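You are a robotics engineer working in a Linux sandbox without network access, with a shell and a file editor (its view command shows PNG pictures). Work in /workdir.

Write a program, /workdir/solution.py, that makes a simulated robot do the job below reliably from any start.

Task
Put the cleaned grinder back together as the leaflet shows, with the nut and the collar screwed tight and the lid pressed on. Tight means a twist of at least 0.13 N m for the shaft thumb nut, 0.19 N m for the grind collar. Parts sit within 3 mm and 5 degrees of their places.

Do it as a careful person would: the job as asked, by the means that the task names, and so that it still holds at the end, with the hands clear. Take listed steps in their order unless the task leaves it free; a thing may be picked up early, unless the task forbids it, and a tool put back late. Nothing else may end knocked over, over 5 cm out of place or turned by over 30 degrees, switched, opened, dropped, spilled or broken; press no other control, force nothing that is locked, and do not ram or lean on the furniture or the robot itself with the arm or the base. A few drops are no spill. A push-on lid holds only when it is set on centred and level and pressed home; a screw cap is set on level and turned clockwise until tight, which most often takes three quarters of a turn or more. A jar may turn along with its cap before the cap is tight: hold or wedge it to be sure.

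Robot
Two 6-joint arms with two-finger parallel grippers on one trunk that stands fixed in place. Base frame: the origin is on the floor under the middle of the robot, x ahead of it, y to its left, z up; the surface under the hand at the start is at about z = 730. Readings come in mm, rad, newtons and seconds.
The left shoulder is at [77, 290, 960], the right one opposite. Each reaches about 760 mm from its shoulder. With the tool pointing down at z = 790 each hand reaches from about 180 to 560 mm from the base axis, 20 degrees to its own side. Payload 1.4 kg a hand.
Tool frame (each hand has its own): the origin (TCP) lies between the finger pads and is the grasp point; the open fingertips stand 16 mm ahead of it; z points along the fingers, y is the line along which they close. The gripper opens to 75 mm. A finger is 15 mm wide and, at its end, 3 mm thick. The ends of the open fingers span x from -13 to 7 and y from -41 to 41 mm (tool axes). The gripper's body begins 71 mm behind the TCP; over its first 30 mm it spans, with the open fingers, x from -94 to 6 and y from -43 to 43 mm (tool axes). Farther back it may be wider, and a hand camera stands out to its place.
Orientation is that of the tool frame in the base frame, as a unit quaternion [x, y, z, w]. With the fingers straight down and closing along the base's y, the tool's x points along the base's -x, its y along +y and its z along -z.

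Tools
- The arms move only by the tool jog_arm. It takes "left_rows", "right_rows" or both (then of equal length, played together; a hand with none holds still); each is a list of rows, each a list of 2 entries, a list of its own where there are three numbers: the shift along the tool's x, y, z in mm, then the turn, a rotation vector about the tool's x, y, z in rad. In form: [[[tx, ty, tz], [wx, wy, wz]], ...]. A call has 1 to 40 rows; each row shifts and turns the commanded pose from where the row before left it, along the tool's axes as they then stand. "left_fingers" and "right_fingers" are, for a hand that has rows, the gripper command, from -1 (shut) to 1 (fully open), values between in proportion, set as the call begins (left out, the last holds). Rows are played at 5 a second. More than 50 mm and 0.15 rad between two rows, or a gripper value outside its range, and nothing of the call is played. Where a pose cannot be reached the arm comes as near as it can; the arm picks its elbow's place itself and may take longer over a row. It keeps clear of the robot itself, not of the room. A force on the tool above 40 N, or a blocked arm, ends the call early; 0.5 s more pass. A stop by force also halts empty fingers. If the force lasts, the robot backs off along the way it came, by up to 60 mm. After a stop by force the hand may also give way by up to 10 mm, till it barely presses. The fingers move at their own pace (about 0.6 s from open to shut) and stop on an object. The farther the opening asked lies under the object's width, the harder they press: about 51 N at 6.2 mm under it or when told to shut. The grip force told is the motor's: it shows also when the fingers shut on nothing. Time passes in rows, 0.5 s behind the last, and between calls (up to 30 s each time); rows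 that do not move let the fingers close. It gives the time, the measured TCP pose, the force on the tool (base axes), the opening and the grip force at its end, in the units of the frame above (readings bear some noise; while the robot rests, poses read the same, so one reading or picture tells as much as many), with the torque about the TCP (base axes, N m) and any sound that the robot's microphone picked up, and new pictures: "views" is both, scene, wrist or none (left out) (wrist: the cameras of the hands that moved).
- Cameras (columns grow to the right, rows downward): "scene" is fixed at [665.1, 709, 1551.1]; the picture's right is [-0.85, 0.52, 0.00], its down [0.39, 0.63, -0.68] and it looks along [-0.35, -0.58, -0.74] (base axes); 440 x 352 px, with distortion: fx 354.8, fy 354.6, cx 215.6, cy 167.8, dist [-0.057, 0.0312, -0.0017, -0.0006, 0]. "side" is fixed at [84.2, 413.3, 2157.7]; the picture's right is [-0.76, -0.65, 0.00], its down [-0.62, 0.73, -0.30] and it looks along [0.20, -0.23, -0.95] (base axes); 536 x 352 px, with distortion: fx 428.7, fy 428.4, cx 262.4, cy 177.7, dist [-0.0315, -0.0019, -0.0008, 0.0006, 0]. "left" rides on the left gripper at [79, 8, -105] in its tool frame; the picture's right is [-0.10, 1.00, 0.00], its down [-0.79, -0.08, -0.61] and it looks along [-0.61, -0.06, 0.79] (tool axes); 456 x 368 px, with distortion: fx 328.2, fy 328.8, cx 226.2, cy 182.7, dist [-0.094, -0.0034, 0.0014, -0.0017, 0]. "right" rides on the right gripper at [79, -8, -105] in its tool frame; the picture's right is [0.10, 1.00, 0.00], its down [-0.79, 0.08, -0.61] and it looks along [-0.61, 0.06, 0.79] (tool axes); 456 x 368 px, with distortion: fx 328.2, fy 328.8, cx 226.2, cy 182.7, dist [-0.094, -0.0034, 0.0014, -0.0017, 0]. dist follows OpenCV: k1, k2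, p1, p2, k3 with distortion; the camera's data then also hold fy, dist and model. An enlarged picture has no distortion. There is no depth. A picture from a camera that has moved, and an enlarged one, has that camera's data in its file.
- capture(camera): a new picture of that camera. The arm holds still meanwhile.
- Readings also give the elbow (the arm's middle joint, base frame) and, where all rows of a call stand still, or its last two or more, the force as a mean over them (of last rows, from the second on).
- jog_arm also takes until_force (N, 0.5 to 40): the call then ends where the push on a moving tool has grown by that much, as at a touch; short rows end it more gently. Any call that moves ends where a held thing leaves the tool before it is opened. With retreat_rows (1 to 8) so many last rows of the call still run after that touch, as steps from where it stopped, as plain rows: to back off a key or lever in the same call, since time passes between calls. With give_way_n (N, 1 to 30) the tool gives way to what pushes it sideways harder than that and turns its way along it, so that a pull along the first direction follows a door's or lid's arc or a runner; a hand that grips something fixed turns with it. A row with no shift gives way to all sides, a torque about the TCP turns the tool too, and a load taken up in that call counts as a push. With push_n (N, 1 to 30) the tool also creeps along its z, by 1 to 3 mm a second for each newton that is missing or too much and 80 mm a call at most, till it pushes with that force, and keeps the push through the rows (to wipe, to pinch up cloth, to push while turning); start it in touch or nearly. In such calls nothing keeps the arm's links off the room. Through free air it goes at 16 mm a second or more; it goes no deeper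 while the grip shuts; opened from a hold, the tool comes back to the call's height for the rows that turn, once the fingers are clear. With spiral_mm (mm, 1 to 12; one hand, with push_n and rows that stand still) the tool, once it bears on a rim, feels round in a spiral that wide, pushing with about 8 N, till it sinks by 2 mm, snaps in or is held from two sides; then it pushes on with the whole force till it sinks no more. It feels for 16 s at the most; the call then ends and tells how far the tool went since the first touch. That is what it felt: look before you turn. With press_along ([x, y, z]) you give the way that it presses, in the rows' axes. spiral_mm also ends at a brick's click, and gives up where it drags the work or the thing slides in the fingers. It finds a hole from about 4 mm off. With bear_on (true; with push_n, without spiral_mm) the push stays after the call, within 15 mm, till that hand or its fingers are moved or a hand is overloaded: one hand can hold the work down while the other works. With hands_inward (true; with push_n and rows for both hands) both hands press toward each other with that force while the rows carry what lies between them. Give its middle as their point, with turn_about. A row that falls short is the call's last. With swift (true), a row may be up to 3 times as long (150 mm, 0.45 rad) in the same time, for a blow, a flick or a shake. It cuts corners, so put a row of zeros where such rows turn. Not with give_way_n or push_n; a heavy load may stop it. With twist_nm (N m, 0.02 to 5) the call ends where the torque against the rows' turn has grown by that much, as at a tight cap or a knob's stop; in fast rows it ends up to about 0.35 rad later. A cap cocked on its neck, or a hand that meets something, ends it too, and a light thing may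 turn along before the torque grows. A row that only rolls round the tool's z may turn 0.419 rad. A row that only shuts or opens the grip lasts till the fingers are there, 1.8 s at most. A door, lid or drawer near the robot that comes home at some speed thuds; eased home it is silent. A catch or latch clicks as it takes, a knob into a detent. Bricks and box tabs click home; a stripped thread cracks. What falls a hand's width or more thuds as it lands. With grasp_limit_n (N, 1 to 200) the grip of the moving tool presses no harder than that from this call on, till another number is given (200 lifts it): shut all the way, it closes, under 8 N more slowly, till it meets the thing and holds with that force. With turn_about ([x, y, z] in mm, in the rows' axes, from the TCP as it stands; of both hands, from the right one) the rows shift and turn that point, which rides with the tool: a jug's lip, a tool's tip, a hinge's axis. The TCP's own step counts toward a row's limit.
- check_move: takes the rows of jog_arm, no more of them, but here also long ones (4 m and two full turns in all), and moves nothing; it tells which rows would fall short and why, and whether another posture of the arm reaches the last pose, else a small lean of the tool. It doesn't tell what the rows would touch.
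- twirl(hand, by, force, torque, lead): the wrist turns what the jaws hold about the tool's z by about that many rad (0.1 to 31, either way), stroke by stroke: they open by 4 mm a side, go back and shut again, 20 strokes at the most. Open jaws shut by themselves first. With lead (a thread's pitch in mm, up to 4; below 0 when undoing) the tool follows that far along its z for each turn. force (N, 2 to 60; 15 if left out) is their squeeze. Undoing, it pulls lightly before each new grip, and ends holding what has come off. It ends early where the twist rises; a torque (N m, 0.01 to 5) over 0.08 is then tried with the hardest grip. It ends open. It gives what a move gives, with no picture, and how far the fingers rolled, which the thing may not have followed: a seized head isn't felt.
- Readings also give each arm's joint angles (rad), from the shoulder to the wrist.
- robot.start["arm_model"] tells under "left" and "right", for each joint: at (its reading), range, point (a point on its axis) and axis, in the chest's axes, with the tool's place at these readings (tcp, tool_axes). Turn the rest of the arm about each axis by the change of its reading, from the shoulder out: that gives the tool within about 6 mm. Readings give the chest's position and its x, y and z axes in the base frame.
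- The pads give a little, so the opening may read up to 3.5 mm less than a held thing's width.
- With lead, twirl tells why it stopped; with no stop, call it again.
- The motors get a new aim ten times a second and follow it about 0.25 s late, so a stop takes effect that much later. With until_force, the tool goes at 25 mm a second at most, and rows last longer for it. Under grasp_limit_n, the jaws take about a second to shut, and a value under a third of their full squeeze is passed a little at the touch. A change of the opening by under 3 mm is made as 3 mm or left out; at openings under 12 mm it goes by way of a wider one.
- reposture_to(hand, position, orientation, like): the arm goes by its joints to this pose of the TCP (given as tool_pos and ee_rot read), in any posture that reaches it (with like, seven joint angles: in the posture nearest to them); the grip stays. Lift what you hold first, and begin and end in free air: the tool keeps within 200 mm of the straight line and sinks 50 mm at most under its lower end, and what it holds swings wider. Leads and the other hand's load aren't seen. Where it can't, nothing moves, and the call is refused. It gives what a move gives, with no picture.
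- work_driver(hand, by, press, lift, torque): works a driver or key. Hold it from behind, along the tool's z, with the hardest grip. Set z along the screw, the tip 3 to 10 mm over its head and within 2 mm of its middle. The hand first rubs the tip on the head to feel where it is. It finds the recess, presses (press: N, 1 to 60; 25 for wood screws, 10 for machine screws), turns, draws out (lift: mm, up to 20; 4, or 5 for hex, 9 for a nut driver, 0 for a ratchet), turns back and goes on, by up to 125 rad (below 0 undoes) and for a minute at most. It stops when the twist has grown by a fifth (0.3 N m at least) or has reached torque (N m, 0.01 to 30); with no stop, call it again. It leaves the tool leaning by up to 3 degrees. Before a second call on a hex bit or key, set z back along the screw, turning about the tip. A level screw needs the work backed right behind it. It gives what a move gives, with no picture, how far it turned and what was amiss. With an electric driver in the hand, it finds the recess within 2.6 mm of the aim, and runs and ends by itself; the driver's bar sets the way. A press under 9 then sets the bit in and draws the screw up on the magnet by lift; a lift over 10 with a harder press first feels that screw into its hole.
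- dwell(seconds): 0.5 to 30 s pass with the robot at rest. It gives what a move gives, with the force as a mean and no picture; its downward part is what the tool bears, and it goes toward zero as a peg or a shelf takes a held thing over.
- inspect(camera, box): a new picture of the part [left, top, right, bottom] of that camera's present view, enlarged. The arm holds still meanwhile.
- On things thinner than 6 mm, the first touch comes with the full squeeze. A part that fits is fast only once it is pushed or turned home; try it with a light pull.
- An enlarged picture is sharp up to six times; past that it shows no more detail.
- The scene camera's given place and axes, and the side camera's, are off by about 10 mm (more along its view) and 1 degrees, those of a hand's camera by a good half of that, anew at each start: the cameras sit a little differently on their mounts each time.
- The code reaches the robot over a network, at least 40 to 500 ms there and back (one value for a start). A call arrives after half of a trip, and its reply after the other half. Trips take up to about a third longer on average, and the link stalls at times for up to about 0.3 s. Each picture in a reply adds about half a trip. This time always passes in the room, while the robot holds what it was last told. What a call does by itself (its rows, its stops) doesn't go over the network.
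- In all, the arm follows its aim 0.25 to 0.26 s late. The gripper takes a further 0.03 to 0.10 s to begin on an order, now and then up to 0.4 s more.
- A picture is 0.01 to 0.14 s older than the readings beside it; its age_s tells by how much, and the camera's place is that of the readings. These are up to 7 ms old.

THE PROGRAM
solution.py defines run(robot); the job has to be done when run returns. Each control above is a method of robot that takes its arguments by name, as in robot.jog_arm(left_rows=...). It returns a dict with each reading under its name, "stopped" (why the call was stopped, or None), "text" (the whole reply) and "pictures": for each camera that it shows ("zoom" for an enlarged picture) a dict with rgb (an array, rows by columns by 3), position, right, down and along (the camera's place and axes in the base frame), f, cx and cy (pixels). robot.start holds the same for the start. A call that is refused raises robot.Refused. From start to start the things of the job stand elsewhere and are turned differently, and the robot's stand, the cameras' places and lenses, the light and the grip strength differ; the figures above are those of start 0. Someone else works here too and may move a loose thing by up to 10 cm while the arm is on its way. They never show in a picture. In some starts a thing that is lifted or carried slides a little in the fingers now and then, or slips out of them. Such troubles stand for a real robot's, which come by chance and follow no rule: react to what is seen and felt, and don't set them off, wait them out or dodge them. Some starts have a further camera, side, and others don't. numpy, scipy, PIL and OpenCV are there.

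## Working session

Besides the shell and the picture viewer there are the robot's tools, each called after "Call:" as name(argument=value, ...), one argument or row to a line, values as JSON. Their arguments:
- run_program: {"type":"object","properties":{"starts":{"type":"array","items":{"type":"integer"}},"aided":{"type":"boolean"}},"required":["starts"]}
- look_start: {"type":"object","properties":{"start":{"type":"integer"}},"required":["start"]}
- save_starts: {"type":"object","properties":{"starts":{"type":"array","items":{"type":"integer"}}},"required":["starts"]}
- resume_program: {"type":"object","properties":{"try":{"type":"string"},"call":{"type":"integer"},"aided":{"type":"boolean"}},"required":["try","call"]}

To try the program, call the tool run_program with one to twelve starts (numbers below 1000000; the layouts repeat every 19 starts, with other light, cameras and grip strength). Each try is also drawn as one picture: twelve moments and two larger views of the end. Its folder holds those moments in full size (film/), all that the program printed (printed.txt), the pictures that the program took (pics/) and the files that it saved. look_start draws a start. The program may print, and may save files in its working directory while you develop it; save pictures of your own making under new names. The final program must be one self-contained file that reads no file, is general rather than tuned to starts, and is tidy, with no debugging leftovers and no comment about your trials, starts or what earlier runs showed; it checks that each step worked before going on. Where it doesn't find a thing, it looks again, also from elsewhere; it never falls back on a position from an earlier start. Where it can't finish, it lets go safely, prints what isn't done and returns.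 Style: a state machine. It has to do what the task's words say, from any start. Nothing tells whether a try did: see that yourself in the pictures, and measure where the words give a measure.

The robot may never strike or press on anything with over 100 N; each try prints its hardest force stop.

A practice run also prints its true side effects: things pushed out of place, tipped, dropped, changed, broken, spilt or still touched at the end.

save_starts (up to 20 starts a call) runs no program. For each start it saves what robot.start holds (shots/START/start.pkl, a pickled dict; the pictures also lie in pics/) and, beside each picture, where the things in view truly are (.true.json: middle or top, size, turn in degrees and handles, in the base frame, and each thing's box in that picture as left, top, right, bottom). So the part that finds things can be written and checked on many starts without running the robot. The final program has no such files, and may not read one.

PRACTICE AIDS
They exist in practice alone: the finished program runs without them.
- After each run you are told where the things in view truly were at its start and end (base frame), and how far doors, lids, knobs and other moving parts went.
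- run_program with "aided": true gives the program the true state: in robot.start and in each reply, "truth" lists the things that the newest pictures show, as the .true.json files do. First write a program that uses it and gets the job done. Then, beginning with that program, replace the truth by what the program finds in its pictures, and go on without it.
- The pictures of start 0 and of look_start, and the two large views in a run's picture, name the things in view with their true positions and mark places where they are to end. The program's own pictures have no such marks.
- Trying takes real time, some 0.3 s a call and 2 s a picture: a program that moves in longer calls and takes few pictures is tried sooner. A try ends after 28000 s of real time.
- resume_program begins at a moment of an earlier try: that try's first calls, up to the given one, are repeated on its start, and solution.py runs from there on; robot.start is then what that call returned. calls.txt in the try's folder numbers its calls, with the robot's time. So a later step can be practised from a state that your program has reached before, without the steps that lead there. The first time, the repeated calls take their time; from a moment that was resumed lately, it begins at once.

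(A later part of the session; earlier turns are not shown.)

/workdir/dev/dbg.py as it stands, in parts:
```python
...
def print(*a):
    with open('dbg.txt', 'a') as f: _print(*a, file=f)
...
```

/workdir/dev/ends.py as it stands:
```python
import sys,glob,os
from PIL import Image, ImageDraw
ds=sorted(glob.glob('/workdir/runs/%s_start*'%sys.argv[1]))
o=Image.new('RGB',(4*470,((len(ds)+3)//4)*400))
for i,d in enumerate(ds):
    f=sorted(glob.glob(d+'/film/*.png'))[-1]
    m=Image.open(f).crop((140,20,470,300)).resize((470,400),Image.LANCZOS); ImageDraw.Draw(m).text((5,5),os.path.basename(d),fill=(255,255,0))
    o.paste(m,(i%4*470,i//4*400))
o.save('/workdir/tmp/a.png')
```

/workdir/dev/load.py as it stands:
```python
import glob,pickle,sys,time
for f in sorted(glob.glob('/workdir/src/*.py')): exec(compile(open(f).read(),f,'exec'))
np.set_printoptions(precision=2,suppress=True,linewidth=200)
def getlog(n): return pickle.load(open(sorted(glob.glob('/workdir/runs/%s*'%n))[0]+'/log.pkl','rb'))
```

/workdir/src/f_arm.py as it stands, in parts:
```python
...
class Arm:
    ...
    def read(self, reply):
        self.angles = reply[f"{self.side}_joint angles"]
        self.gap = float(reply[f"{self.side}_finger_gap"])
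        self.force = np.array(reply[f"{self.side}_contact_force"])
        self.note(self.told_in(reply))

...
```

Call:
run_program(
  starts=[77,79,82,83,84,85,86,88,89,93],
  aided=false,
)

```text
start 77: the program ran to its end; ended at 1666 s after 1009 calls; force stops 0; side effects: none; picture: runs/054_start77/film.png
truly, at the start (base frame, mm): blue grinder body middle [506.0, -80.0, 827.0], turned 85.0 degrees; catch cup middle [453.0, 53.0, 769.0], turned -115.0 degrees; grinder chute middle [649.0, 15.0, 757.0], turned -4.0 degrees; brass sweeper middle [427.0, 218.0, 746.0], turned -147.0 degrees; cone burr middle [379.0, 394.0, 738.0], turned -122.0 degrees; white spacer middle [477.0, 319.0, 750.0], turned -90.0 degrees; carrier spring middle [550.0, 28.0, 747.0], turned 59.0 degrees; carrier spring middle [520.0, 150.0, 747.0], turned 94.0 degrees; carrier spring middle [555.0, 172.0, 747.0], turned 82.0 degrees; red burr carrier middle [598.0, 114.0, 752.0], turned -90.0 degrees; ring burr middle [629.0, 206.0, 751.0], turned 149.0 degrees; orange bean guard middle [327.0, -365.0, 752.0], turned -28.0 degrees; blue hopper middle [496.0, -428.0, 758.0], turned 83.0 degrees; rubber bellows middle [639.0, -256.0, 759.0], turned -32.0 degrees; shaft thumb nut middle [537.0, 375.0, 736.0], turned -30.0 degrees; grind collar middle [498.0, -232.0, 762.0], turned 31.0 degrees
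truly, at the end (base frame, mm): blue grinder body middle [506.0, -80.0, 827.0], turned 85.0 degrees; catch cup middle [556.0, -84.0, 793.0], turned -137.0 degrees; grinder chute middle [538.0, -83.0, 848.0], turned 85.0 degrees; brass sweeper middle [467.0, -76.0, 876.0], turned -156.0 degrees; cone burr middle [467.0, -76.0, 890.0], turned -176.0 degrees; white spacer middle [468.0, -77.0, 901.0], turned -128.0 degrees; carrier spring middle [487.0, -48.0, 877.0], turned 41.0 degrees; carrier spring middle [482.0, -107.0, 877.0], turned 87.0 degrees; red burr carrier middle [469.0, -81.0, 888.0], turned -156.0 degrees; ring burr middle [466.0, -75.0, 894.0], turned 112.0 degrees; orange bean guard middle [467.0, -76.0, 923.0], turned 2.0 degrees; blue hopper middle [467.0, -76.0, 937.0], turned 132.0 degrees; rubber bellows middle [467.0, -76.0, 968.0], turned 3.0 degrees; shaft thumb nut middle [468.0, -76.0, 909.0], turned -150.0 degrees; grind collar middle [468.0, -76.0, 904.0], turned -133.0 degrees; walnut bellows lid middle [467.0, -76.0, 992.0], turned -174.0 degrees
The cup is in its place.
Setback: no room to draw the chute away.
The chute is in its place.
The sweeper is in its place.
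The cone is in its place.
The spacer is in its place.
The nut is in its place.
The spring is in its place.
The spring is in its place.
The spring is in its place.
The carrier is in its place.
The ring is in its place.
The collar is in its place.
Setback: the guard does not go in.
The guard is in its place.
The hopper is in its place.
The bellows is in its place.
The lid is in its place.

start 79: the program ran to its end; ended at 1346 s after 937 calls; force stops 1, the hardest at 40 N; side effects: none; picture: runs/054_start79/film.png
truly, at the start (base frame, mm): blue grinder body middle [286.0, 77.0, 822.0], turned -86.0 degrees; catch cup middle [345.0, 211.0, 769.0], turned 178.0 degrees; grinder chute middle [260.0, 258.0, 757.0], turned 22.0 degrees; brass sweeper middle [311.0, 603.0, 736.0], turned 32.0 degrees; cone burr middle [230.0, 364.0, 744.0], turned -80.0 degrees; white spacer middle [380.0, 470.0, 750.0], turned -90.0 degrees; carrier spring middle [446.0, 339.0, 747.0], turned -164.0 degrees; carrier spring middle [434.0, 221.0, 747.0], turned 31.0 degrees; carrier spring middle [499.0, 285.0, 747.0], turned 176.0 degrees; red burr carrier middle [487.0, 222.0, 752.0], turned -89.0 degrees; ring burr middle [436.0, 512.0, 751.0], turned 156.0 degrees; orange bean guard middle [546.0, -207.0, 755.0], turned 74.0 degrees; blue hopper middle [307.0, -318.0, 758.0], turned -91.0 degrees; rubber bellows middle [413.0, -107.0, 759.0], turned 75.0 degrees; shaft thumb nut middle [341.0, 422.0, 746.0], turned 95.0 degrees; grind collar middle [462.0, 14.0, 762.0], turned 60.0 degrees
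truly, at the end (base frame, mm): blue grinder body middle [286.0, 77.0, 822.0], turned -86.0 degrees; catch cup middle [237.0, 75.0, 785.0], turned -164.0 degrees; grinder chute middle [252.0, 75.0, 841.0], turned -86.0 degrees; brass sweeper middle [321.0, 79.0, 874.0], turned -86.0 degrees; cone burr middle [319.0, 79.0, 888.0], turned -87.0 degrees; white spacer middle [318.0, 79.0, 898.0], turned -164.0 degrees; carrier spring middle [304.0, 49.0, 873.0], turned 175.0 degrees; carrier spring middle [354.0, 83.0, 877.0], turned -56.0 degrees; carrier spring middle [301.0, 108.0, 873.0], turned 44.0 degrees; red burr carrier middle [324.0, 80.0, 886.0], turned -85.0 degrees; ring burr middle [318.0, 80.0, 891.0], turned 79.0 degrees; orange bean guard middle [318.0, 79.0, 921.0], turned 108.0 degrees; blue hopper middle [315.0, 79.0, 934.0], turned -36.0 degrees; rubber bellows middle [313.0, 79.0, 965.0], turned 75.0 degrees; shaft thumb nut middle [318.0, 80.0, 906.0], turned 15.0 degrees; grind collar middle [318.0, 80.0, 902.0], turned -92.0 degrees
The cup is in its place.
The chute is in its place.
The sweeper is in its place.
Setback: the cone is not where it was.
Setback: the cone is not where it was.
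The cone is in its place.
The spacer is in its place.
The nut is in its place.
The spring is in its place.
The spring is in its place.
The spring is in its place.
The carrier is in its place.
The ring is in its place.
The collar is in its place.
The guard is in its place.
The hopper is in its place.
The bellows is in its place.
The lid is in its place.

start 82: the program ran to its end; ended at 1686 s after 1091 calls; force stops 0; side effects: none; picture: runs/054_start82/film.png
truly, at the start (base frame, mm): blue grinder body middle [536.0, -187.0, 822.0], turned -54.0 degrees; catch cup middle [344.0, 59.0, 769.0], turned 174.0 degrees; grinder chute middle [236.0, -113.0, 750.0], turned -88.0 degrees; brass sweeper middle [287.0, 251.0, 746.0], turned -81.0 degrees; cone burr middle [232.0, 196.0, 745.0], turned -6.0 degrees; white spacer middle [380.0, 270.0, 750.0], turned -90.0 degrees; carrier spring middle [446.0, 70.0, 747.0], turned 45.0 degrees; carrier spring middle [304.0, 124.0, 747.0], turned -141.0 degrees; carrier spring middle [358.0, 0.0, 747.0], turned 41.0 degrees; red burr carrier middle [410.0, 166.0, 752.0], turned -18.0 degrees; ring burr middle [529.0, 235.0, 751.0], turned 44.0 degrees; orange bean guard middle [282.0, -363.0, 755.0], turned -144.0 degrees; blue hopper middle [349.0, -457.0, 758.0], turned -18.0 degrees; rubber bellows middle [458.0, -341.0, 759.0], turned 171.0 degrees; shaft thumb nut middle [287.0, 396.0, 736.0], turned -26.0 degrees; grind collar middle [358.0, -198.0, 762.0], turned -76.0 degrees
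truly, at the end (base frame, mm): blue grinder body middle [537.0, -186.0, 822.0], turned -54.0 degrees; catch cup middle [494.0, -217.0, 792.0], turned 163.0 degrees; grinder chute middle [511.0, -205.0, 846.0], turned -54.0 degrees; brass sweeper middle [570.0, -162.0, 869.0], turned -167.0 degrees; cone burr middle [571.0, -161.0, 883.0], turned -151.0 degrees; white spacer middle [571.0, -161.0, 893.0], turned -133.0 degrees; carrier spring middle [599.0, -141.0, 867.0], turned -39.0 degrees; carrier spring middle [539.0, -148.0, 871.0], turned 141.0 degrees; carrier spring middle [574.0, -196.0, 871.0], turned 9.0 degrees; red burr carrier middle [576.0, -158.0, 880.0], turned -54.0 degrees; ring burr middle [572.0, -160.0, 886.0], turned -41.0 degrees; orange bean guard middle [572.0, -160.0, 916.0], turned -65.0 degrees; blue hopper middle [573.0, -159.0, 929.0], turned 26.0 degrees; rubber bellows middle [575.0, -158.0, 960.0], turned -166.0 degrees; shaft thumb nut middle [572.0, -161.0, 901.0], turned -137.0 degrees; grind collar middle [572.0, -161.0, 897.0], turned 114.0 degrees
The cup is in its place.
The chute is in its place.
The sweeper is in its place.
The cone is in its place.
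The spacer is in its place.
The nut is in its place.
The spring is in its place.
Setback: the spring is not where it was.
Setback: the spring is not where it was.
The spring is in its place.
The spring is in its place.
Setback: the carrier is not where it was.
The carrier is in its place.
The ring is in its place.
The collar is in its place.
The guard is in its place.
The hopper is in its place.
The bellows is in its place.
The lid is in its place.

start 83: the program ran to its end; ended at 1326 s after 917 calls; force stops 0; side effects: none; picture: runs/054_start83/film.png
truly, at the start (base frame, mm): blue grinder body middle [313.0, -20.0, 827.0], turned -91.0 degrees; catch cup middle [318.0, 86.0, 769.0], turned -47.0 degrees; grinder chute middle [207.0, 203.0, 757.0], turned 138.0 degrees; brass sweeper middle [211.0, 424.0, 736.0], turned 117.0 degrees; cone burr middle [363.0, 276.0, 748.0], turned -31.0 degrees; white spacer middle [325.0, 355.0, 750.0], turned -91.0 degrees; carrier spring middle [417.0, 77.0, 747.0], turned -23.0 degrees; carrier spring middle [279.0, 237.0, 747.0], turned 149.0 degrees; carrier spring middle [391.0, 110.0, 747.0], turned 26.0 degrees; red burr carrier middle [349.0, 179.0, 752.0], turned -88.0 degrees; ring burr middle [349.0, 426.0, 741.0], turned -57.0 degrees; orange bean guard middle [182.0, -314.0, 755.0], turned -90.0 degrees; blue hopper middle [266.0, -391.0, 758.0], turned 19.0 degrees; rubber bellows middle [419.0, -241.0, 759.0], turned -74.0 degrees; shaft thumb nut middle [422.0, 291.0, 746.0], turned -173.0 degrees; grind collar middle [280.0, -165.0, 762.0], turned 176.0 degrees
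truly, at the end (base frame, mm): blue grinder body middle [312.0, -20.0, 827.0], turned -91.0 degrees; catch cup middle [261.0, -18.0, 793.0], turned -18.0 degrees; grinder chute middle [280.0, -19.0, 848.0], turned -91.0 degrees; brass sweeper middle [351.0, -21.0, 876.0], turned 104.0 degrees; cone burr middle [350.0, -20.0, 890.0], turned -77.0 degrees; white spacer middle [350.0, -21.0, 901.0], turned -153.0 degrees; carrier spring middle [332.0, -50.0, 877.0], turned -18.0 degrees; carrier spring middle [333.0, 10.0, 877.0], turned 93.0 degrees; carrier spring middle [385.0, -21.0, 877.0], turned -53.0 degrees; red burr carrier middle [356.0, -21.0, 888.0], turned -93.0 degrees; ring burr middle [350.0, -21.0, 894.0], turned -166.0 degrees; blue hopper middle [351.0, -21.0, 937.0], turned 85.0 degrees; rubber bellows middle [350.0, -21.0, 968.0], turned -50.0 degrees; shaft thumb nut middle [350.0, -21.0, 909.0], turned 113.0 degrees; grind collar middle [350.0, -21.0, 905.0], turned -166.0 degrees; walnut bellows lid middle [350.0, -21.0, 993.0], turned -93.0 degrees
Setback: the right arm was stopped: stopped in row 3 (right hand): the held thing left the tool; the commanded pose is now the measured one.
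The cup is in its place.
The chute is in its place.
The sweeper is in its place.
The cone is in its place.
The spacer is in its place.
The nut is in its place.
The spring is in its place.
The spring is in its place.
The spring is in its place.
The carrier is in its place.
The ring is in its place.
The collar is in its place.
The guard is in its place.
The hopper is in its place.
The bellows is in its place.
The lid is in its place.

start 84: the program ran to its end; ended at 1706 s after 1252 calls; force stops 0; side effects: none; picture: runs/054_start84/film.png
truly, at the start (base frame, mm): blue grinder body middle [567.0, -30.0, 822.0], turned 8.0 degrees; catch cup middle [494.0, 117.0, 769.0], turned 87.0 degrees; grinder chute middle [226.0, 22.0, 755.0], turned 134.0 degrees; brass sweeper middle [231.0, 357.0, 743.0], turned -121.0 degrees; cone burr middle [439.0, 322.0, 748.0], turned -63.0 degrees; white spacer middle [380.0, 420.0, 750.0], turned -90.0 degrees; carrier spring middle [380.0, 173.0, 747.0], turned -120.0 degrees; carrier spring middle [319.0, 229.0, 747.0], turned 142.0 degrees; carrier spring middle [425.0, 198.0, 747.0], turned -99.0 degrees; red burr carrier middle [487.0, 234.0, 752.0], turned -84.0 degrees; ring burr middle [438.0, 490.0, 741.0], turned -110.0 degrees; orange bean guard middle [393.0, -228.0, 755.0], turned 13.0 degrees; blue hopper middle [241.0, -233.0, 758.0], turned -170.0 degrees; rubber bellows middle [409.0, -78.0, 759.0], turned -114.0 degrees; shaft thumb nut middle [244.0, 438.0, 746.0], turned -176.0 degrees; grind collar middle [306.0, -134.0, 762.0], turned -12.0 degrees
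truly, at the end (base frame, mm): blue grinder body middle [567.0, -31.0, 822.0], turned 7.0 degrees; catch cup middle [569.0, -81.0, 788.0], turned 90.0 degrees; grinder chute middle [574.0, -63.0, 843.0], turned 7.0 degrees; brass sweeper middle [568.0, 8.0, 871.0], turned 142.0 degrees; cone burr middle [570.0, 9.0, 885.0], turned -93.0 degrees; white spacer middle [572.0, 8.0, 895.0], turned -121.0 degrees; carrier spring middle [564.0, 42.0, 871.0], turned -100.0 degrees; carrier spring middle [541.0, -13.0, 875.0], turned -172.0 degrees; carrier spring middle [601.0, -6.0, 868.0], turned 133.0 degrees; red burr carrier middle [575.0, 6.0, 882.0], turned -113.0 degrees; ring burr middle [572.0, 9.0, 888.0], turned 175.0 degrees; orange bean guard middle [574.0, 9.0, 918.0], turned 47.0 degrees; blue hopper middle [575.0, 9.0, 931.0], turned -111.0 degrees; rubber bellows middle [579.0, 9.0, 962.0], turned -97.0 degrees; shaft thumb nut middle [572.0, 8.0, 903.0], turned 157.0 degrees; grind collar middle [572.0, 8.0, 899.0], turned -146.0 degrees
The cup is in its place.
The chute is in its place.
The sweeper is in its place.
The cone is in its place.
The spacer is in its place.
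The nut is in its place.
The spring is in its place.
The spring is in its place.
Setback: the right arm was stopped: stopped in row 7 (right hand): the held thing left the tool; the commanded pose is now the measured one.
The spring is in its place.
The carrier is in its place.
Setback: the left arm was stopped: stopped in row 6 (left hand): the held thing left the tool; the commanded pose is now the measured one.
The ring is in its place.
The collar is in its place.
The guard is in its place.
The hopper is in its place.
The bellows is in its place.
The lid is in its place.

start 85: the program ran to its end; ended at 1280 s after 937 calls; force stops 0; side effects: none; picture: runs/054_start85/film.png
truly, at the start (base frame, mm): blue grinder body middle [427.0, -105.0, 827.0], turned -90.0 degrees; catch cup middle [373.0, 54.0, 769.0], turned 101.0 degrees; grinder chute middle [277.0, 129.0, 755.0], turned 22.0 degrees; brass sweeper middle [317.0, 382.0, 736.0], turned -91.0 degrees; cone burr middle [270.0, 322.0, 738.0], turned 90.0 degrees; white spacer middle [430.0, 270.0, 750.0], turned -90.0 degrees; carrier spring middle [486.0, 38.0, 747.0], turned 138.0 degrees; carrier spring middle [443.0, -19.0, 747.0], turned 92.0 degrees; carrier spring middle [395.0, 128.0, 747.0], turned -54.0 degrees; red burr carrier middle [501.0, 134.0, 752.0], turned 65.0 degrees; ring burr middle [275.0, 185.0, 747.0], turned 178.0 degrees; orange bean guard middle [564.0, -485.0, 755.0], turned 152.0 degrees; blue hopper middle [331.0, -398.0, 758.0], turned -61.0 degrees; rubber bellows middle [618.0, -252.0, 757.0], turned -179.0 degrees; shaft thumb nut middle [296.0, 278.0, 746.0], turned 81.0 degrees; grind collar middle [365.0, -255.0, 762.0], turned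 -90.0 degrees
truly, at the end (base frame, mm): blue grinder body middle [427.0, -104.0, 827.0], turned -90.0 degrees; catch cup middle [375.0, -103.0, 793.0], turned -179.0 degrees; grinder chute middle [394.0, -104.0, 848.0], turned -90.0 degrees; brass sweeper middle [464.0, -104.0, 876.0], turned -166.0 degrees; cone burr middle [464.0, -104.0, 890.0], turned 104.0 degrees; white spacer middle [465.0, -105.0, 901.0], turned -138.0 degrees; carrier spring middle [448.0, -135.0, 877.0], turned 131.0 degrees; carrier spring middle [448.0, -75.0, 877.0], turned -78.0 degrees; red burr carrier middle [462.0, -100.0, 888.0], turned 30.0 degrees; ring burr middle [464.0, -105.0, 894.0], turned 118.0 degrees; orange bean guard middle [464.0, -104.0, 924.0], turned -163.0 degrees; blue hopper middle [464.0, -104.0, 937.0], turned -11.0 degrees; rubber bellows middle [464.0, -103.0, 968.0], turned -149.0 degrees; shaft thumb nut middle [465.0, -104.0, 909.0], turned 19.0 degrees; grind collar middle [465.0, -104.0, 905.0], turned -101.0 degrees; walnut bellows lid middle [464.0, -103.0, 993.0], turned -157.0 degrees
The cup is in its place.
The chute is in its place.
The sweeper is in its place.
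The cone is in its place.
The spacer is in its place.
The nut is in its place.
The spring is in its place.
The spring is in its place.
The spring is in its place.
The carrier is in its place.
Setback: no clear way for the right arm.
The ring is in its place.
The collar is in its place.
The guard is in its place.
The hopper is in its place.
The bellows is in its place.
The lid is in its place.

start 86: the program ran to its end; ended at 1738 s after 1083 calls; force stops 0; side effects: none; picture: runs/054_start86/film.png
truly, at the start (base frame, mm): blue grinder body middle [477.0, -5.0, 827.0], turned -90.0 degrees; catch cup middle [447.0, 97.0, 769.0], turned 12.0 degrees; grinder chute middle [677.0, 65.0, 744.0], turned 138.0 degrees; brass sweeper middle [335.0, 370.0, 744.0], turned -123.0 degrees; cone burr middle [548.0, 441.0, 738.0], turned 43.0 degrees; white spacer middle [480.0, 370.0, 750.0], turned -90.0 degrees; carrier spring middle [467.0, 237.0, 747.0], turned 180.0 degrees; carrier spring middle [432.0, 213.0, 747.0], turned -41.0 degrees; carrier spring middle [505.0, 198.0, 747.0], turned 170.0 degrees; red burr carrier middle [575.0, 115.0, 752.0], turned 21.0 degrees; ring burr middle [348.0, 451.0, 741.0], turned -147.0 degrees; orange bean guard middle [331.0, -258.0, 752.0], turned 163.0 degrees; blue hopper middle [636.0, -331.0, 758.0], turned 169.0 degrees; rubber bellows middle [670.0, -220.0, 757.0], turned 101.0 degrees; shaft thumb nut middle [553.0, 374.0, 746.0], turned 9.0 degrees; grind collar middle [415.0, -155.0, 762.0], turned -90.0 degrees
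truly, at the end (base frame, mm): blue grinder body middle [477.0, -5.0, 827.0], turned -90.0 degrees; catch cup middle [425.0, -6.0, 793.0], turned 57.0 degrees; grinder chute middle [444.0, -6.0, 848.0], turned -90.0 degrees; brass sweeper middle [514.0, -5.0, 876.0], turned 135.0 degrees; cone burr middle [515.0, -6.0, 890.0], turned -60.0 degrees; white spacer middle [515.0, -5.0, 901.0], turned -122.0 degrees; carrier spring middle [498.0, 24.0, 877.0], turned -160.0 degrees; carrier spring middle [498.0, -36.0, 877.0], turned 158.0 degrees; red burr carrier middle [512.0, -1.0, 888.0], turned 32.0 degrees; ring burr middle [514.0, -5.0, 894.0], turned 165.0 degrees; orange bean guard middle [514.0, -5.0, 923.0], turned -113.0 degrees; blue hopper middle [515.0, -6.0, 937.0], turned -161.0 degrees; rubber bellows middle [514.0, -6.0, 968.0], turned 138.0 degrees; shaft thumb nut middle [515.0, -5.0, 909.0], turned -49.0 degrees; grind collar middle [515.0, -5.0, 904.0], turned 113.0 degrees; walnut bellows lid middle [514.0, -6.0, 991.0], turned -97.0 degrees
The cup is in its place.
Setback: no room to draw the chute away.
The chute is in its place.
The sweeper is in its place.
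Setback: the left arm was stopped: stopped in row 7 (left hand): the held thing left the tool; the commanded pose is now the measured one.
Setback: the left arm was stopped: stopped in row 4 (left hand): the held thing left the tool; the commanded pose is now the measured one.
The cone is in its place.
The spacer is in its place.
The nut is in its place.
The spring is in its place.
The spring is in its place.
The spring is in its place.
The carrier is in its place.
The ring is in its place.
The collar is in its place.
The guard is in its place.
The hopper is in its place.
The bellows is in its place.
The lid is in its place.

start 88: the program ran to its end; ended at 1575 s after 918 calls; force stops 0; side effects: none; picture: runs/054_start88/film.png
truly, at the start (base frame, mm): blue grinder body middle [282.0, -138.0, 827.0], turned 86.0 degrees; catch cup middle [332.0, 129.0, 769.0], turned 171.0 degrees; grinder chute middle [178.0, -26.0, 741.0], turned -30.0 degrees; brass sweeper middle [426.0, 234.0, 746.0], turned 159.0 degrees; cone burr middle [337.0, 191.0, 748.0], turned -176.0 degrees; white spacer middle [336.0, 267.0, 750.0], turned -90.0 degrees; carrier spring middle [306.0, 38.0, 747.0], turned 119.0 degrees; carrier spring middle [408.0, -20.0, 747.0], turned -32.0 degrees; carrier spring middle [294.0, 76.0, 747.0], turned 162.0 degrees; red burr carrier middle [452.0, 78.0, 752.0], turned -54.0 degrees; ring burr middle [381.0, 323.0, 748.0], turned 98.0 degrees; orange bean guard middle [186.0, -364.0, 752.0], turned 139.0 degrees; blue hopper middle [314.0, -540.0, 755.0], turned -31.0 degrees; rubber bellows middle [486.0, -256.0, 759.0], turned 64.0 degrees; shaft thumb nut middle [200.0, 197.0, 746.0], turned 97.0 degrees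; grind collar middle [272.0, -258.0, 762.0], turned -90.0 degrees
truly, at the end (base frame, mm): blue grinder body middle [282.0, -138.0, 827.0], turned 86.0 degrees; catch cup middle [332.0, -141.0, 793.0], turned 134.0 degrees; grinder chute middle [314.0, -140.0, 848.0], turned 86.0 degrees; brass sweeper middle [243.0, -135.0, 876.0], turned 116.0 degrees; cone burr middle [243.0, -135.0, 890.0], turned 135.0 degrees; white spacer middle [244.0, -135.0, 901.0], turned -156.0 degrees; carrier spring middle [263.0, -107.0, 877.0], turned 131.0 degrees; carrier spring middle [209.0, -134.0, 877.0], turned -73.0 degrees; carrier spring middle [260.0, -167.0, 877.0], turned 136.0 degrees; red burr carrier middle [246.0, -131.0, 888.0], turned -33.0 degrees; ring burr middle [243.0, -135.0, 894.0], turned 23.0 degrees; orange bean guard middle [243.0, -135.0, 923.0], turned -72.0 degrees; blue hopper middle [244.0, -135.0, 937.0], turned 85.0 degrees; rubber bellows middle [244.0, -136.0, 968.0], turned 100.0 degrees; shaft thumb nut middle [244.0, -135.0, 909.0], turned 155.0 degrees; grind collar middle [244.0, -135.0, 904.0], turned 137.0 degrees
The cup is in its place.
The chute is in its place.
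The sweeper is in its place.
The cone is in its place.
The spacer is in its place.
The nut is in its place.
The spring is in its place.
The spring is in its place.
The spring is in its place.
The carrier is in its place.
The ring is in its place.
The collar is in its place.
The guard is in its place.
The hopper is in its place.
The bellows is in its place.
The lid is in its place.

start 89: the program ran to its end; ended at 1410 s after 1059 calls; force stops 0; side effects: none; picture: runs/054_start89/film.png
truly, at the start (base frame, mm): blue grinder body middle [433.0, 23.0, 827.0], turned 87.0 degrees; catch cup middle [276.0, 141.0, 769.0], turned 115.0 degrees; grinder chute middle [208.0, 222.0, 757.0], turned 9.0 degrees; brass sweeper middle [193.0, 393.0, 746.0], turned 53.0 degrees; cone burr middle [347.0, 430.0, 743.0], turned -149.0 degrees; white spacer middle [330.0, 370.0, 750.0], turned -90.0 degrees; carrier spring middle [395.0, 222.0, 747.0], turned 169.0 degrees; carrier spring middle [348.0, 254.0, 747.0], turned -2.0 degrees; carrier spring middle [358.0, 209.0, 747.0], turned -15.0 degrees; red burr carrier middle [451.0, 140.0, 752.0], turned -1.0 degrees; ring burr middle [518.0, 302.0, 749.0], turned -85.0 degrees; orange bean guard middle [408.0, -419.0, 755.0], turned 64.0 degrees; blue hopper middle [283.0, -291.0, 758.0], turned 169.0 degrees; rubber bellows middle [504.0, -103.0, 759.0], turned -167.0 degrees; shaft thumb nut middle [444.0, 333.0, 746.0], turned 73.0 degrees; grind collar middle [292.0, -177.0, 762.0], turned -71.0 degrees
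truly, at the end (base frame, mm): blue grinder body middle [433.0, 23.0, 827.0], turned 87.0 degrees; catch cup middle [483.0, 20.0, 793.0], turned 111.0 degrees; grinder chute middle [466.0, 22.0, 848.0], turned 87.0 degrees; brass sweeper middle [395.0, 25.0, 876.0], turned 12.0 degrees; cone burr middle [395.0, 25.0, 890.0], turned 87.0 degrees; white spacer middle [395.0, 25.0, 901.0], turned -140.0 degrees; carrier spring middle [360.0, 28.0, 877.0], turned 101.0 degrees; carrier spring middle [415.0, 55.0, 877.0], turned -41.0 degrees; carrier spring middle [411.0, -5.0, 877.0], turned -29.0 degrees; red burr carrier middle [398.0, 29.0, 888.0], turned -33.0 degrees; ring burr middle [394.0, 24.0, 894.0], turned -124.0 degrees; blue hopper middle [395.0, 25.0, 937.0], turned -178.0 degrees; rubber bellows middle [394.0, 25.0, 968.0], turned -152.0 degrees; shaft thumb nut middle [395.0, 25.0, 909.0], turned 17.0 degrees; grind collar middle [395.0, 25.0, 904.0], turned 133.0 degrees; walnut bellows lid middle [394.0, 25.0, 992.0], turned -40.0 degrees
The cup is in its place.
The chute is in its place.
Setback: the left arm was stopped: stopped in row 6 (left hand): the held thing left the tool; the commanded pose is now the measured one.
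The sweeper is in its place.
The cone is in its place.
The spacer is in its place.
The nut is in its place.
The spring is in its place.
The spring is in its place.
The spring is in its place.
The carrier is in its place.
The ring is in its place.
The collar is in its place.
The guard is in its place.
Setback: the right arm was stopped: stopped in row 2 (right hand): the arm was blocked (hand on the robot's body); the commanded pose is now the measured one.
The hopper is in its place.
The bellows is in its place.
Setback: the left arm was stopped: stopped in row 5 (left hand): the held thing left the tool; the commanded pose is now the measured one.
The lid is in its place.

start 93: the program ran to its end; ended at 1788 s after 1254 calls; force stops 1, the hardest at 41 N; side effects: none; picture: runs/054_start93/film.png
truly, at the start (base frame, mm): blue grinder body middle [488.0, -37.0, 827.0], turned -122.0 degrees; catch cup middle [322.0, 85.0, 769.0], turned 72.0 degrees; grinder chute middle [218.0, 66.0, 755.0], turned 37.0 degrees; brass sweeper middle [241.0, 283.0, 746.0], turned 46.0 degrees; cone burr middle [273.0, 431.0, 744.0], turned 136.0 degrees; white spacer middle [370.0, 374.0, 750.0], turned -90.0 degrees; carrier spring middle [478.0, 98.0, 747.0], turned 102.0 degrees; carrier spring middle [449.0, 69.0, 747.0], turned 99.0 degrees; carrier spring middle [331.0, 203.0, 747.0], turned -156.0 degrees; red burr carrier middle [492.0, 170.0, 752.0], turned -90.0 degrees; ring burr middle [512.0, 259.0, 751.0], turned 165.0 degrees; orange bean guard middle [322.0, -285.0, 755.0], turned 116.0 degrees; blue hopper middle [416.0, -393.0, 758.0], turned -117.0 degrees; rubber bellows middle [417.0, -227.0, 759.0], turned -111.0 degrees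; shaft thumb nut middle [429.0, 342.0, 746.0], turned -120.0 degrees; grind collar middle [309.0, -152.0, 762.0], turned -90.0 degrees
truly, at the end (base frame, mm): blue grinder body middle [488.0, -38.0, 827.0], turned -122.0 degrees; catch cup middle [442.0, -13.0, 797.0], turned 114.0 degrees; grinder chute middle [463.0, -19.0, 850.0], turned -122.0 degrees; brass sweeper middle [526.0, -55.0, 873.0], turned -18.0 degrees; cone burr middle [528.0, -54.0, 887.0], turned 8.0 degrees; white spacer middle [530.0, -53.0, 898.0], turned -145.0 degrees; carrier spring middle [556.0, -74.0, 872.0], turned 103.0 degrees; carrier spring middle [496.0, -72.0, 879.0], turned 85.0 degrees; carrier spring middle [528.0, -21.0, 871.0], turned -159.0 degrees; red burr carrier middle [533.0, -57.0, 884.0], turned -121.0 degrees; ring burr middle [529.0, -53.0, 890.0], turned 131.0 degrees; orange bean guard middle [532.0, -52.0, 920.0], turned 116.0 degrees; blue hopper middle [534.0, -51.0, 933.0], turned -66.0 degrees; rubber bellows middle [537.0, -48.0, 964.0], turned -92.0 degrees; shaft thumb nut middle [530.0, -53.0, 905.0], turned -167.0 degrees; grind collar middle [530.0, -53.0, 901.0], turned 92.0 degrees
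Setback: the cup is not where it was.
The cup is in its place.
The chute is in its place.
The sweeper is in its place.
The cone is in its place.
The spacer is in its place.
The nut is in its place.
Setback: the left arm cannot reach there.
The spring is in its place.
Setback: the left arm cannot reach there.
The spring is in its place.
The spring is in its place.
The carrier is in its place.
The ring is in its place.
The collar is in its place.
The guard is in its place.
The hopper is in its place.
The bellows is in its place.
The lid is in its place.
```

```bash
cd /workdir; python3 dev/ends.py 054; grep -n -i -B1 -A12 "def trunk\|\"trunk\"" src/c_models.py | head -60; ls runs/054_start89/film; sed -n '880,960p' runs/054_start89/calls.txt | awk '{printf "%s:%s:%s ", $1,$2,substr($4,1,3)}'
```

```text
165-
166:def trunk_shape():
167-    """The robot's stand, in the base frame."""
168-    shape = Shape()
169-    shape.box((-200, 156), (-425, 425), (700, 850), shown=False)
170-    shape.box((-200, 30), (-60, 60), (700, 1600), shown=False)
171-    for y in (-300, 300):
172-        shape.lathe([(0, 850), (51, 850), (51, 1015), (0, 1015)], centre=(60, y))
173-    return shape
174-
175-
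176-SHAPES = {
177:    "trunk": trunk_shape(),
178-    "unseen": unseen_shape(),
179-    "board": board_shape(),
180-    "dock": dock_shape(),
181-    "leaflet": leaflet_shape(),
182-    "body": body_shape(),
183-    "cup": turned([(0, 0), (26.5, 0), (26.5, 58), (24.3, 58), (24.3, 3.4), (0, 3.4)], (1,)),
184-    "chute": chute_shape(),
185-    "sweeper": sweeper_shape(),
186-    "cone": cone_shape(),
187-    "spacer": turned([(4.55, 0.2), (8.3, 0.2), (8.3, 3.8), (4.55, 3.8)], (1,)),
188-    "nut": turned([(4.25, 0), (9, 0), (8.85, 11.85), (4.25, 11.85)], (1,)),
189-    "spring": turned([(3.05, 0), (4.5, 0), (4.5, 14), (3.05, 14)], (1,)),
--
201-# The stand as something that hides things: shape, pose and margin.
202:STAND = (SHAPES["trunk"], shift(6, 0, 7), 3.0)
00_0s.png
01_40s.png
02_108s.png
03_153s.png
04_250s.png
05_344s.png
06_480s.png
07_663s.png
08_906s.png
09_1063s.png
10_1244s.png
11_1410s.png
880:1227.3:jog 881:1228.1:jog 882:1229.7:jog 883:1229.7:che 884:1230.5:rep 885:1232.9:jog 886:1233.0:ins 887:1233.2:che 888:1234.5:jog 889:1235.5:jog 890:1236.7:jog 891:1237.6:jog 892:1239.1:jog 893:1240.5:jog 894:1243.7:jog 895:1243.8:ins 896:1246.6:jog 897:1246.6:ins 898:1247.0:ins 899:1249.6:jog 900:1250.9:jog 901:1252.0:jog 902:1252.8:jog 903:1252.9:ins 904:1253.2:ins 905:1254.3:jog 906:1255.3:jog 907:1256.7:jog 908:1256.7:ins 909:1257.2:ins 910:1260.5:jog 911:1260.5:ins 912:1262.3:jog 913:1262.4:ins 914:1264.0:jog 915:1264.7:jog 916:1266.0:jog 917:1266.9:jog 918:1267.0:ins 919:1268.3:jog 920:1269.3:jog 921:1270.5:jog 922:1271.5:jog 923:1272.5:jog 924:1274.0:jog 925:1277.1:jog 926:1280.1:jog 927:1280.2:ins 928:1283.8:jog 929:1283.8:ins 930:1286.6:jog 931:1286.7:ins 932:1287.1:ins 933:1289.9:jog 934:1290.0:ins 935:1290.4:ins 936:1293.2:jog 937:1294.6:jog 938:1295.6:jog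 939:1295.6:ins 940:1296.0:ins 941:1297.2:jog 942:1298.2:jog 943:1299.6:jog 944:1299.7:ins 945:1300.0:ins 946:1300.5:che 947:1300.6:che 948:1302.8:rep 949:1306.3:jog 950:1306.4:che 951:1309.6:jog 952:1309.6:che 953:1311.0:jog 954:1311.9:jog 955:1313.2:jog 956:1314.2:jog 957:1315.5:jog 958:1316.3:jog 959:1317.1:jog 960:1318.0:jog 
```

View /workdir/tmp/a.png

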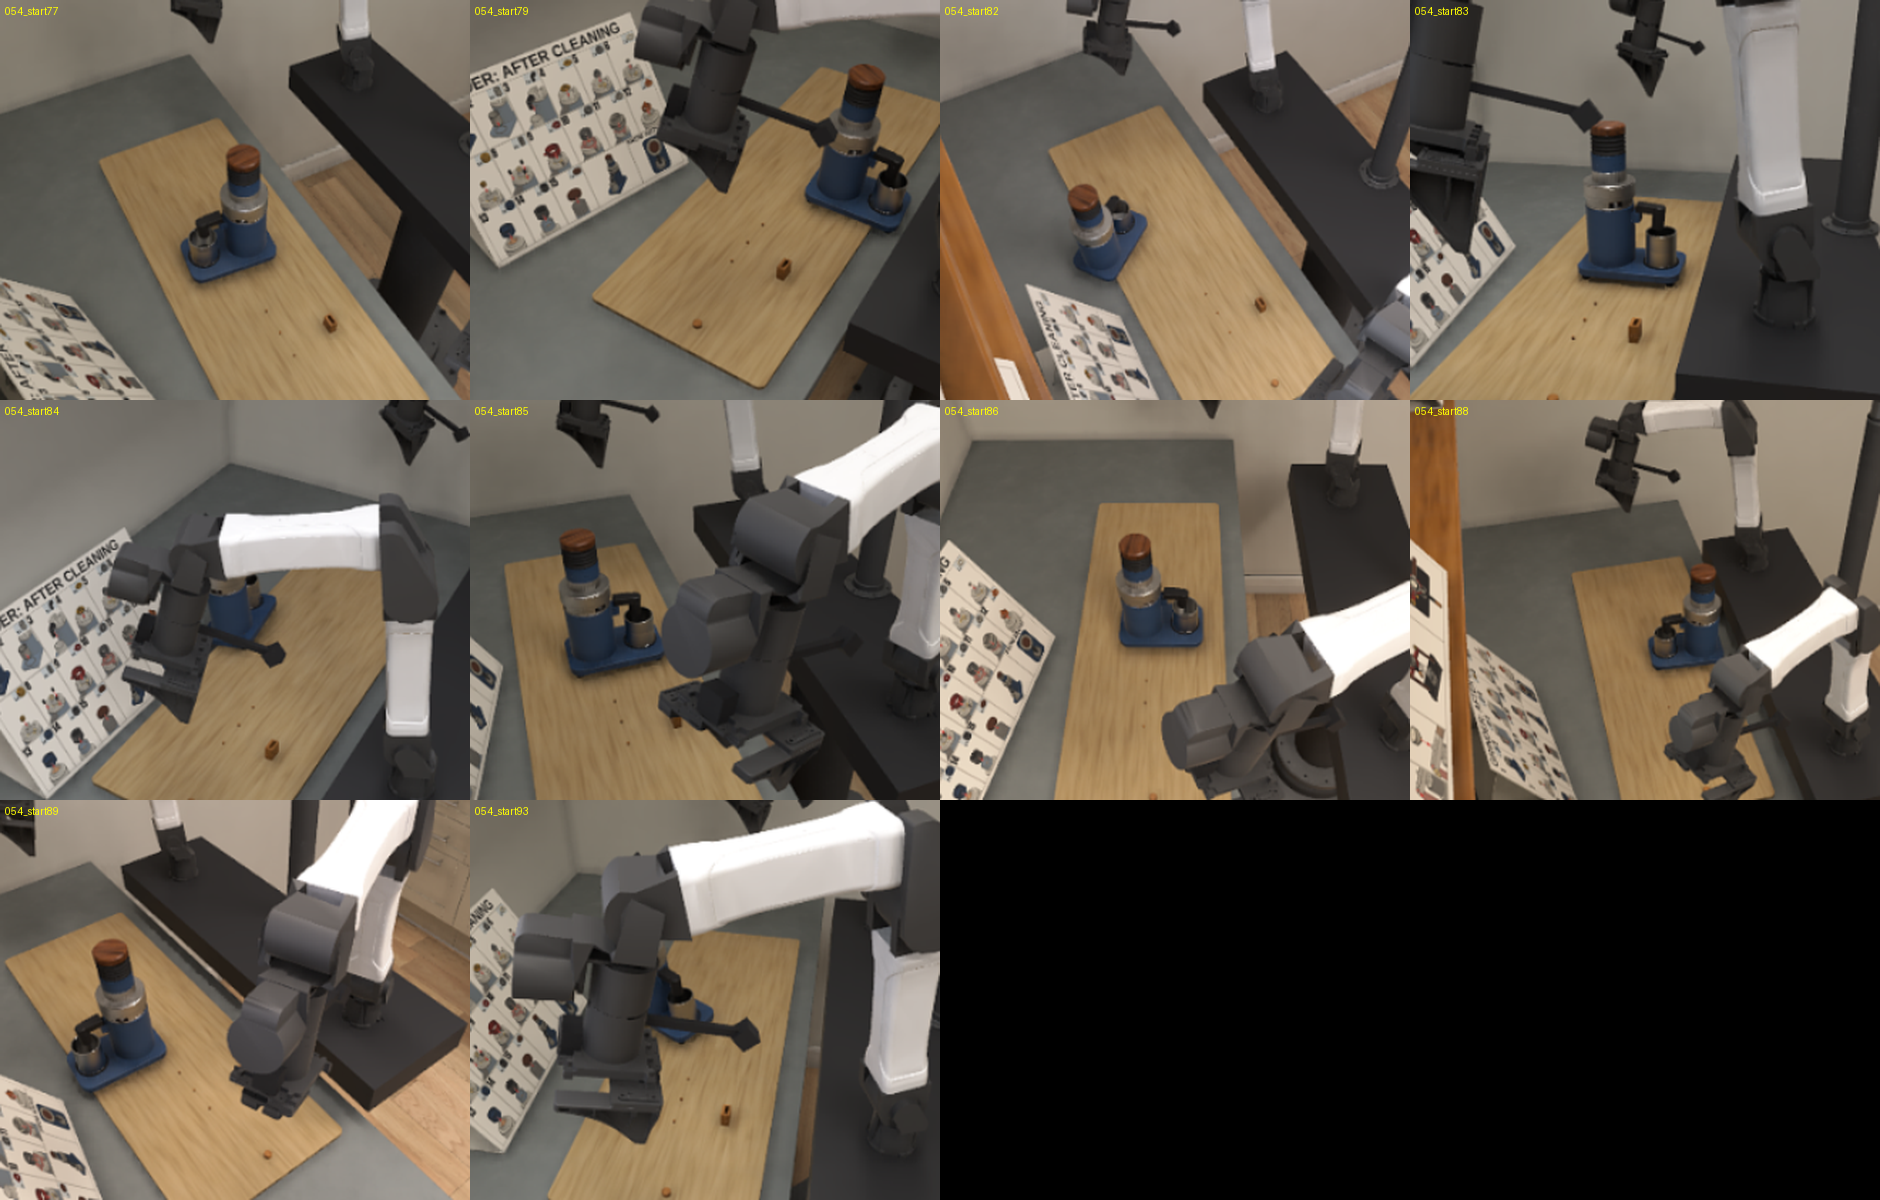

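```bash
cd /workdir; export OMP_NUM_THREADS=1 OPENBLAS_NUM_THREADS=1; cat dev/ol.py | head -40; ls runs/051_start51/*.pkl; grep -l "robot's body)" runs/0[45]*/dbg.txt; grep -h "blocked" runs/0[345]*/dbg.txt | cut -c1-150 | sort | uniq -c | head; sed -n '946,985p' runs/054_start89/calls.txt | awk '{printf "%s:%s:%s ", $1,$2,substr($4,1,3)}'
```

```text
exec(open('/workdir/dev/load.py').read())
class Fake:
    class Refused(Exception): pass
    def check_move(s,**k): return {}
def restore(path):
    class U(pickle.Unpickler):
        def persistent_load(s, p): return Fake() if p == 'robot' else SHAPES['trunk'] if p == 'trunk!' else hand_shape(0) if p == 'hand!' else globals()[p]
    return U(open('/workdir/runs/'+path, 'rb')).load()
def place_arm(arm,F,gap=None):
    arm.adrift=True; arm.note(arm.chain.forward(arm.joints_for(F))); arm.aim=arm.told
    if gap is not None: arm.gap=gap
def why(b,arm,q,load=True):
    F=arm.frame_at(q); balls=arm.balls(q,arm.gap,F); n=len(balls)
    if arm.load: balls=np.vstack([balls,moved(F,arm.load_balls())])
    out=[]
    for t in b.things:
        if t is arm.load: continue
        d=t.shape.distance(apply(inverse(t.frame),balls[:,:3]),70)-balls[:,3]
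        if d.min()<14: out.append('%s %.1f %s'%(t.kind,d.min(),'load' if d.argmin()>=n else 'link%d'%d.argmin() if d.argmin()<12 else 'hand'))
    return out,'robot %.0f alone %.0f slack %.2f'%(b.room(arm).from_robot(q),b.room(arm,alone=True).from_robot(q),arm.chain.slack(q))
runs/051_start51/cp_00.pkl
runs/051_start51/cp_01.pkl
runs/051_start51/cp_02.pkl
runs/051_start51/cp_03.pkl
runs/051_start51/cp_04.pkl
runs/051_start51/cp_05.pkl
runs/051_start51/cp_06.pkl
runs/051_start51/cp_07.pkl
runs/051_start51/cp_08.pkl
runs/051_start51/cp_09.pkl
runs/051_start51/cp_10.pkl
runs/051_start51/cp_11.pkl
runs/051_start51/cp_12.pkl
runs/051_start51/cp_13.pkl
runs/051_start51/cp_14.pkl
runs/051_start51/cp_15.pkl
runs/051_start51/cp_16.pkl
runs/051_start51/log.pkl
runs/051_start51/sb_01.pkl
runs/051_start51/sb_02.pkl
runs/051_start51/sb_03.pkl
runs/051_start51/sb_04.pkl
      1    [1140 jog_arm] stops so far: 1 | stopped in row 7 (right hand): the arm was blocked (hand on something outside); the commanded pose is now the meas
      1    [1141 jog_arm] stops so far: 2 | stopped in row 10 (right hand): the arm was blocked (hand on something outside); the commanded pose is now the mea
      1    [1254 jog_arm] stops so far: 1 | stopped in row 7 (right hand): the arm was blocked (hand on something outside); the commanded pose is now the meas
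      1    [1294 jog_arm] stops so far: 1 | stopped in row 7 (right hand): the arm was blocked (hand on something outside); the commanded pose is now the meas
      1    [1295 jog_arm] stops so far: 2 | stopped in row 11 (right hand): the arm was blocked (hand on something outside); the commanded pose is now the mea
      1    [1339 jog_arm] stops so far: 1 | stopped in row 7 (right hand): the arm was blocked (hand on something outside); the commanded pose is now the meas
      1    [1340 jog_arm] stops so far: 2 | stopped in row 11 (right hand): the arm was blocked (hand on something outside); the commanded pose is now the mea
      1    [1389 jog_arm] stops so far: 1 | stopped in row 7 (right hand): the arm was blocked (hand on something outside); the commanded pose is now the meas
      1    [1434 jog_arm] stops so far: 1 | stopped in row 7 (left hand): the arm was blocked (hand on something outside); the commanded pose is now the measu
      1    [1447 jog_arm] stops so far: 2 | stopped in row 7 (left hand): the arm was blocked (hand on something outside); the commanded pose is now the measu
946:1300.5:che 947:1300.6:che 948:1302.8:rep 949:1306.3:jog 950:1306.4:che 951:1309.6:jog 952:1309.6:che 953:1311.0:jog 954:1311.9:jog 955:1313.2:jog 956:1314.2:jog 957:1315.5:jog 958:1316.3:jog 959:1317.1:jog 960:1318.0:jog 961:1319.5:jog 962:1320.7:jog 963:1321.4:rep 964:1321.6:che 965:1323.1:jog 966:1324.3:jog 967:1325.5:jog 968:1326.6:jog 969:1327.4:jog 970:1327.5:che 971:1331.7:jog 972:1331.8:ins 973:1331.9:ins 974:1332.0:ins 975:1332.1:ins 976:1333.1:che 977:1333.2:che 978:1337.4:jog 979:1338.2:rep 980:1338.3:che 981:1341.6:jog 982:1341.7:ins 983:1341.9:che 984:1342.0:che 985:1342.1:che 
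```

```bash
cd /workdir; export OMP_NUM_THREADS=1 OPENBLAS_NUM_THREADS=1; cat > tmp/t51.py <<'E'
exec(open('/workdir/dev/ol.py').read())
np.set_printoptions(precision=1,suppress=True,linewidth=200)
L=pickle.load(open('/workdir/runs/051_start51/log.pkl','rb'))
print(type(L),len(L)); e=L[820]; print(type(e), e.keys() if isinstance(e,dict) else [type(x) for x in e]); 
print(str(e)[:900])
E
python3 tmp/t51.py
```

```text
<class 'list'> 433Traceback (most recent call last):
  File "/workdir/tmp/t51.py", line 4, in <module>
    print(type(L),len(L)); e=L[820]; print(type(e), e.keys() if isinstance(e,dict) else [type(x) for x in e]);
                             ~^^^^^
IndexError: list index out of range
```

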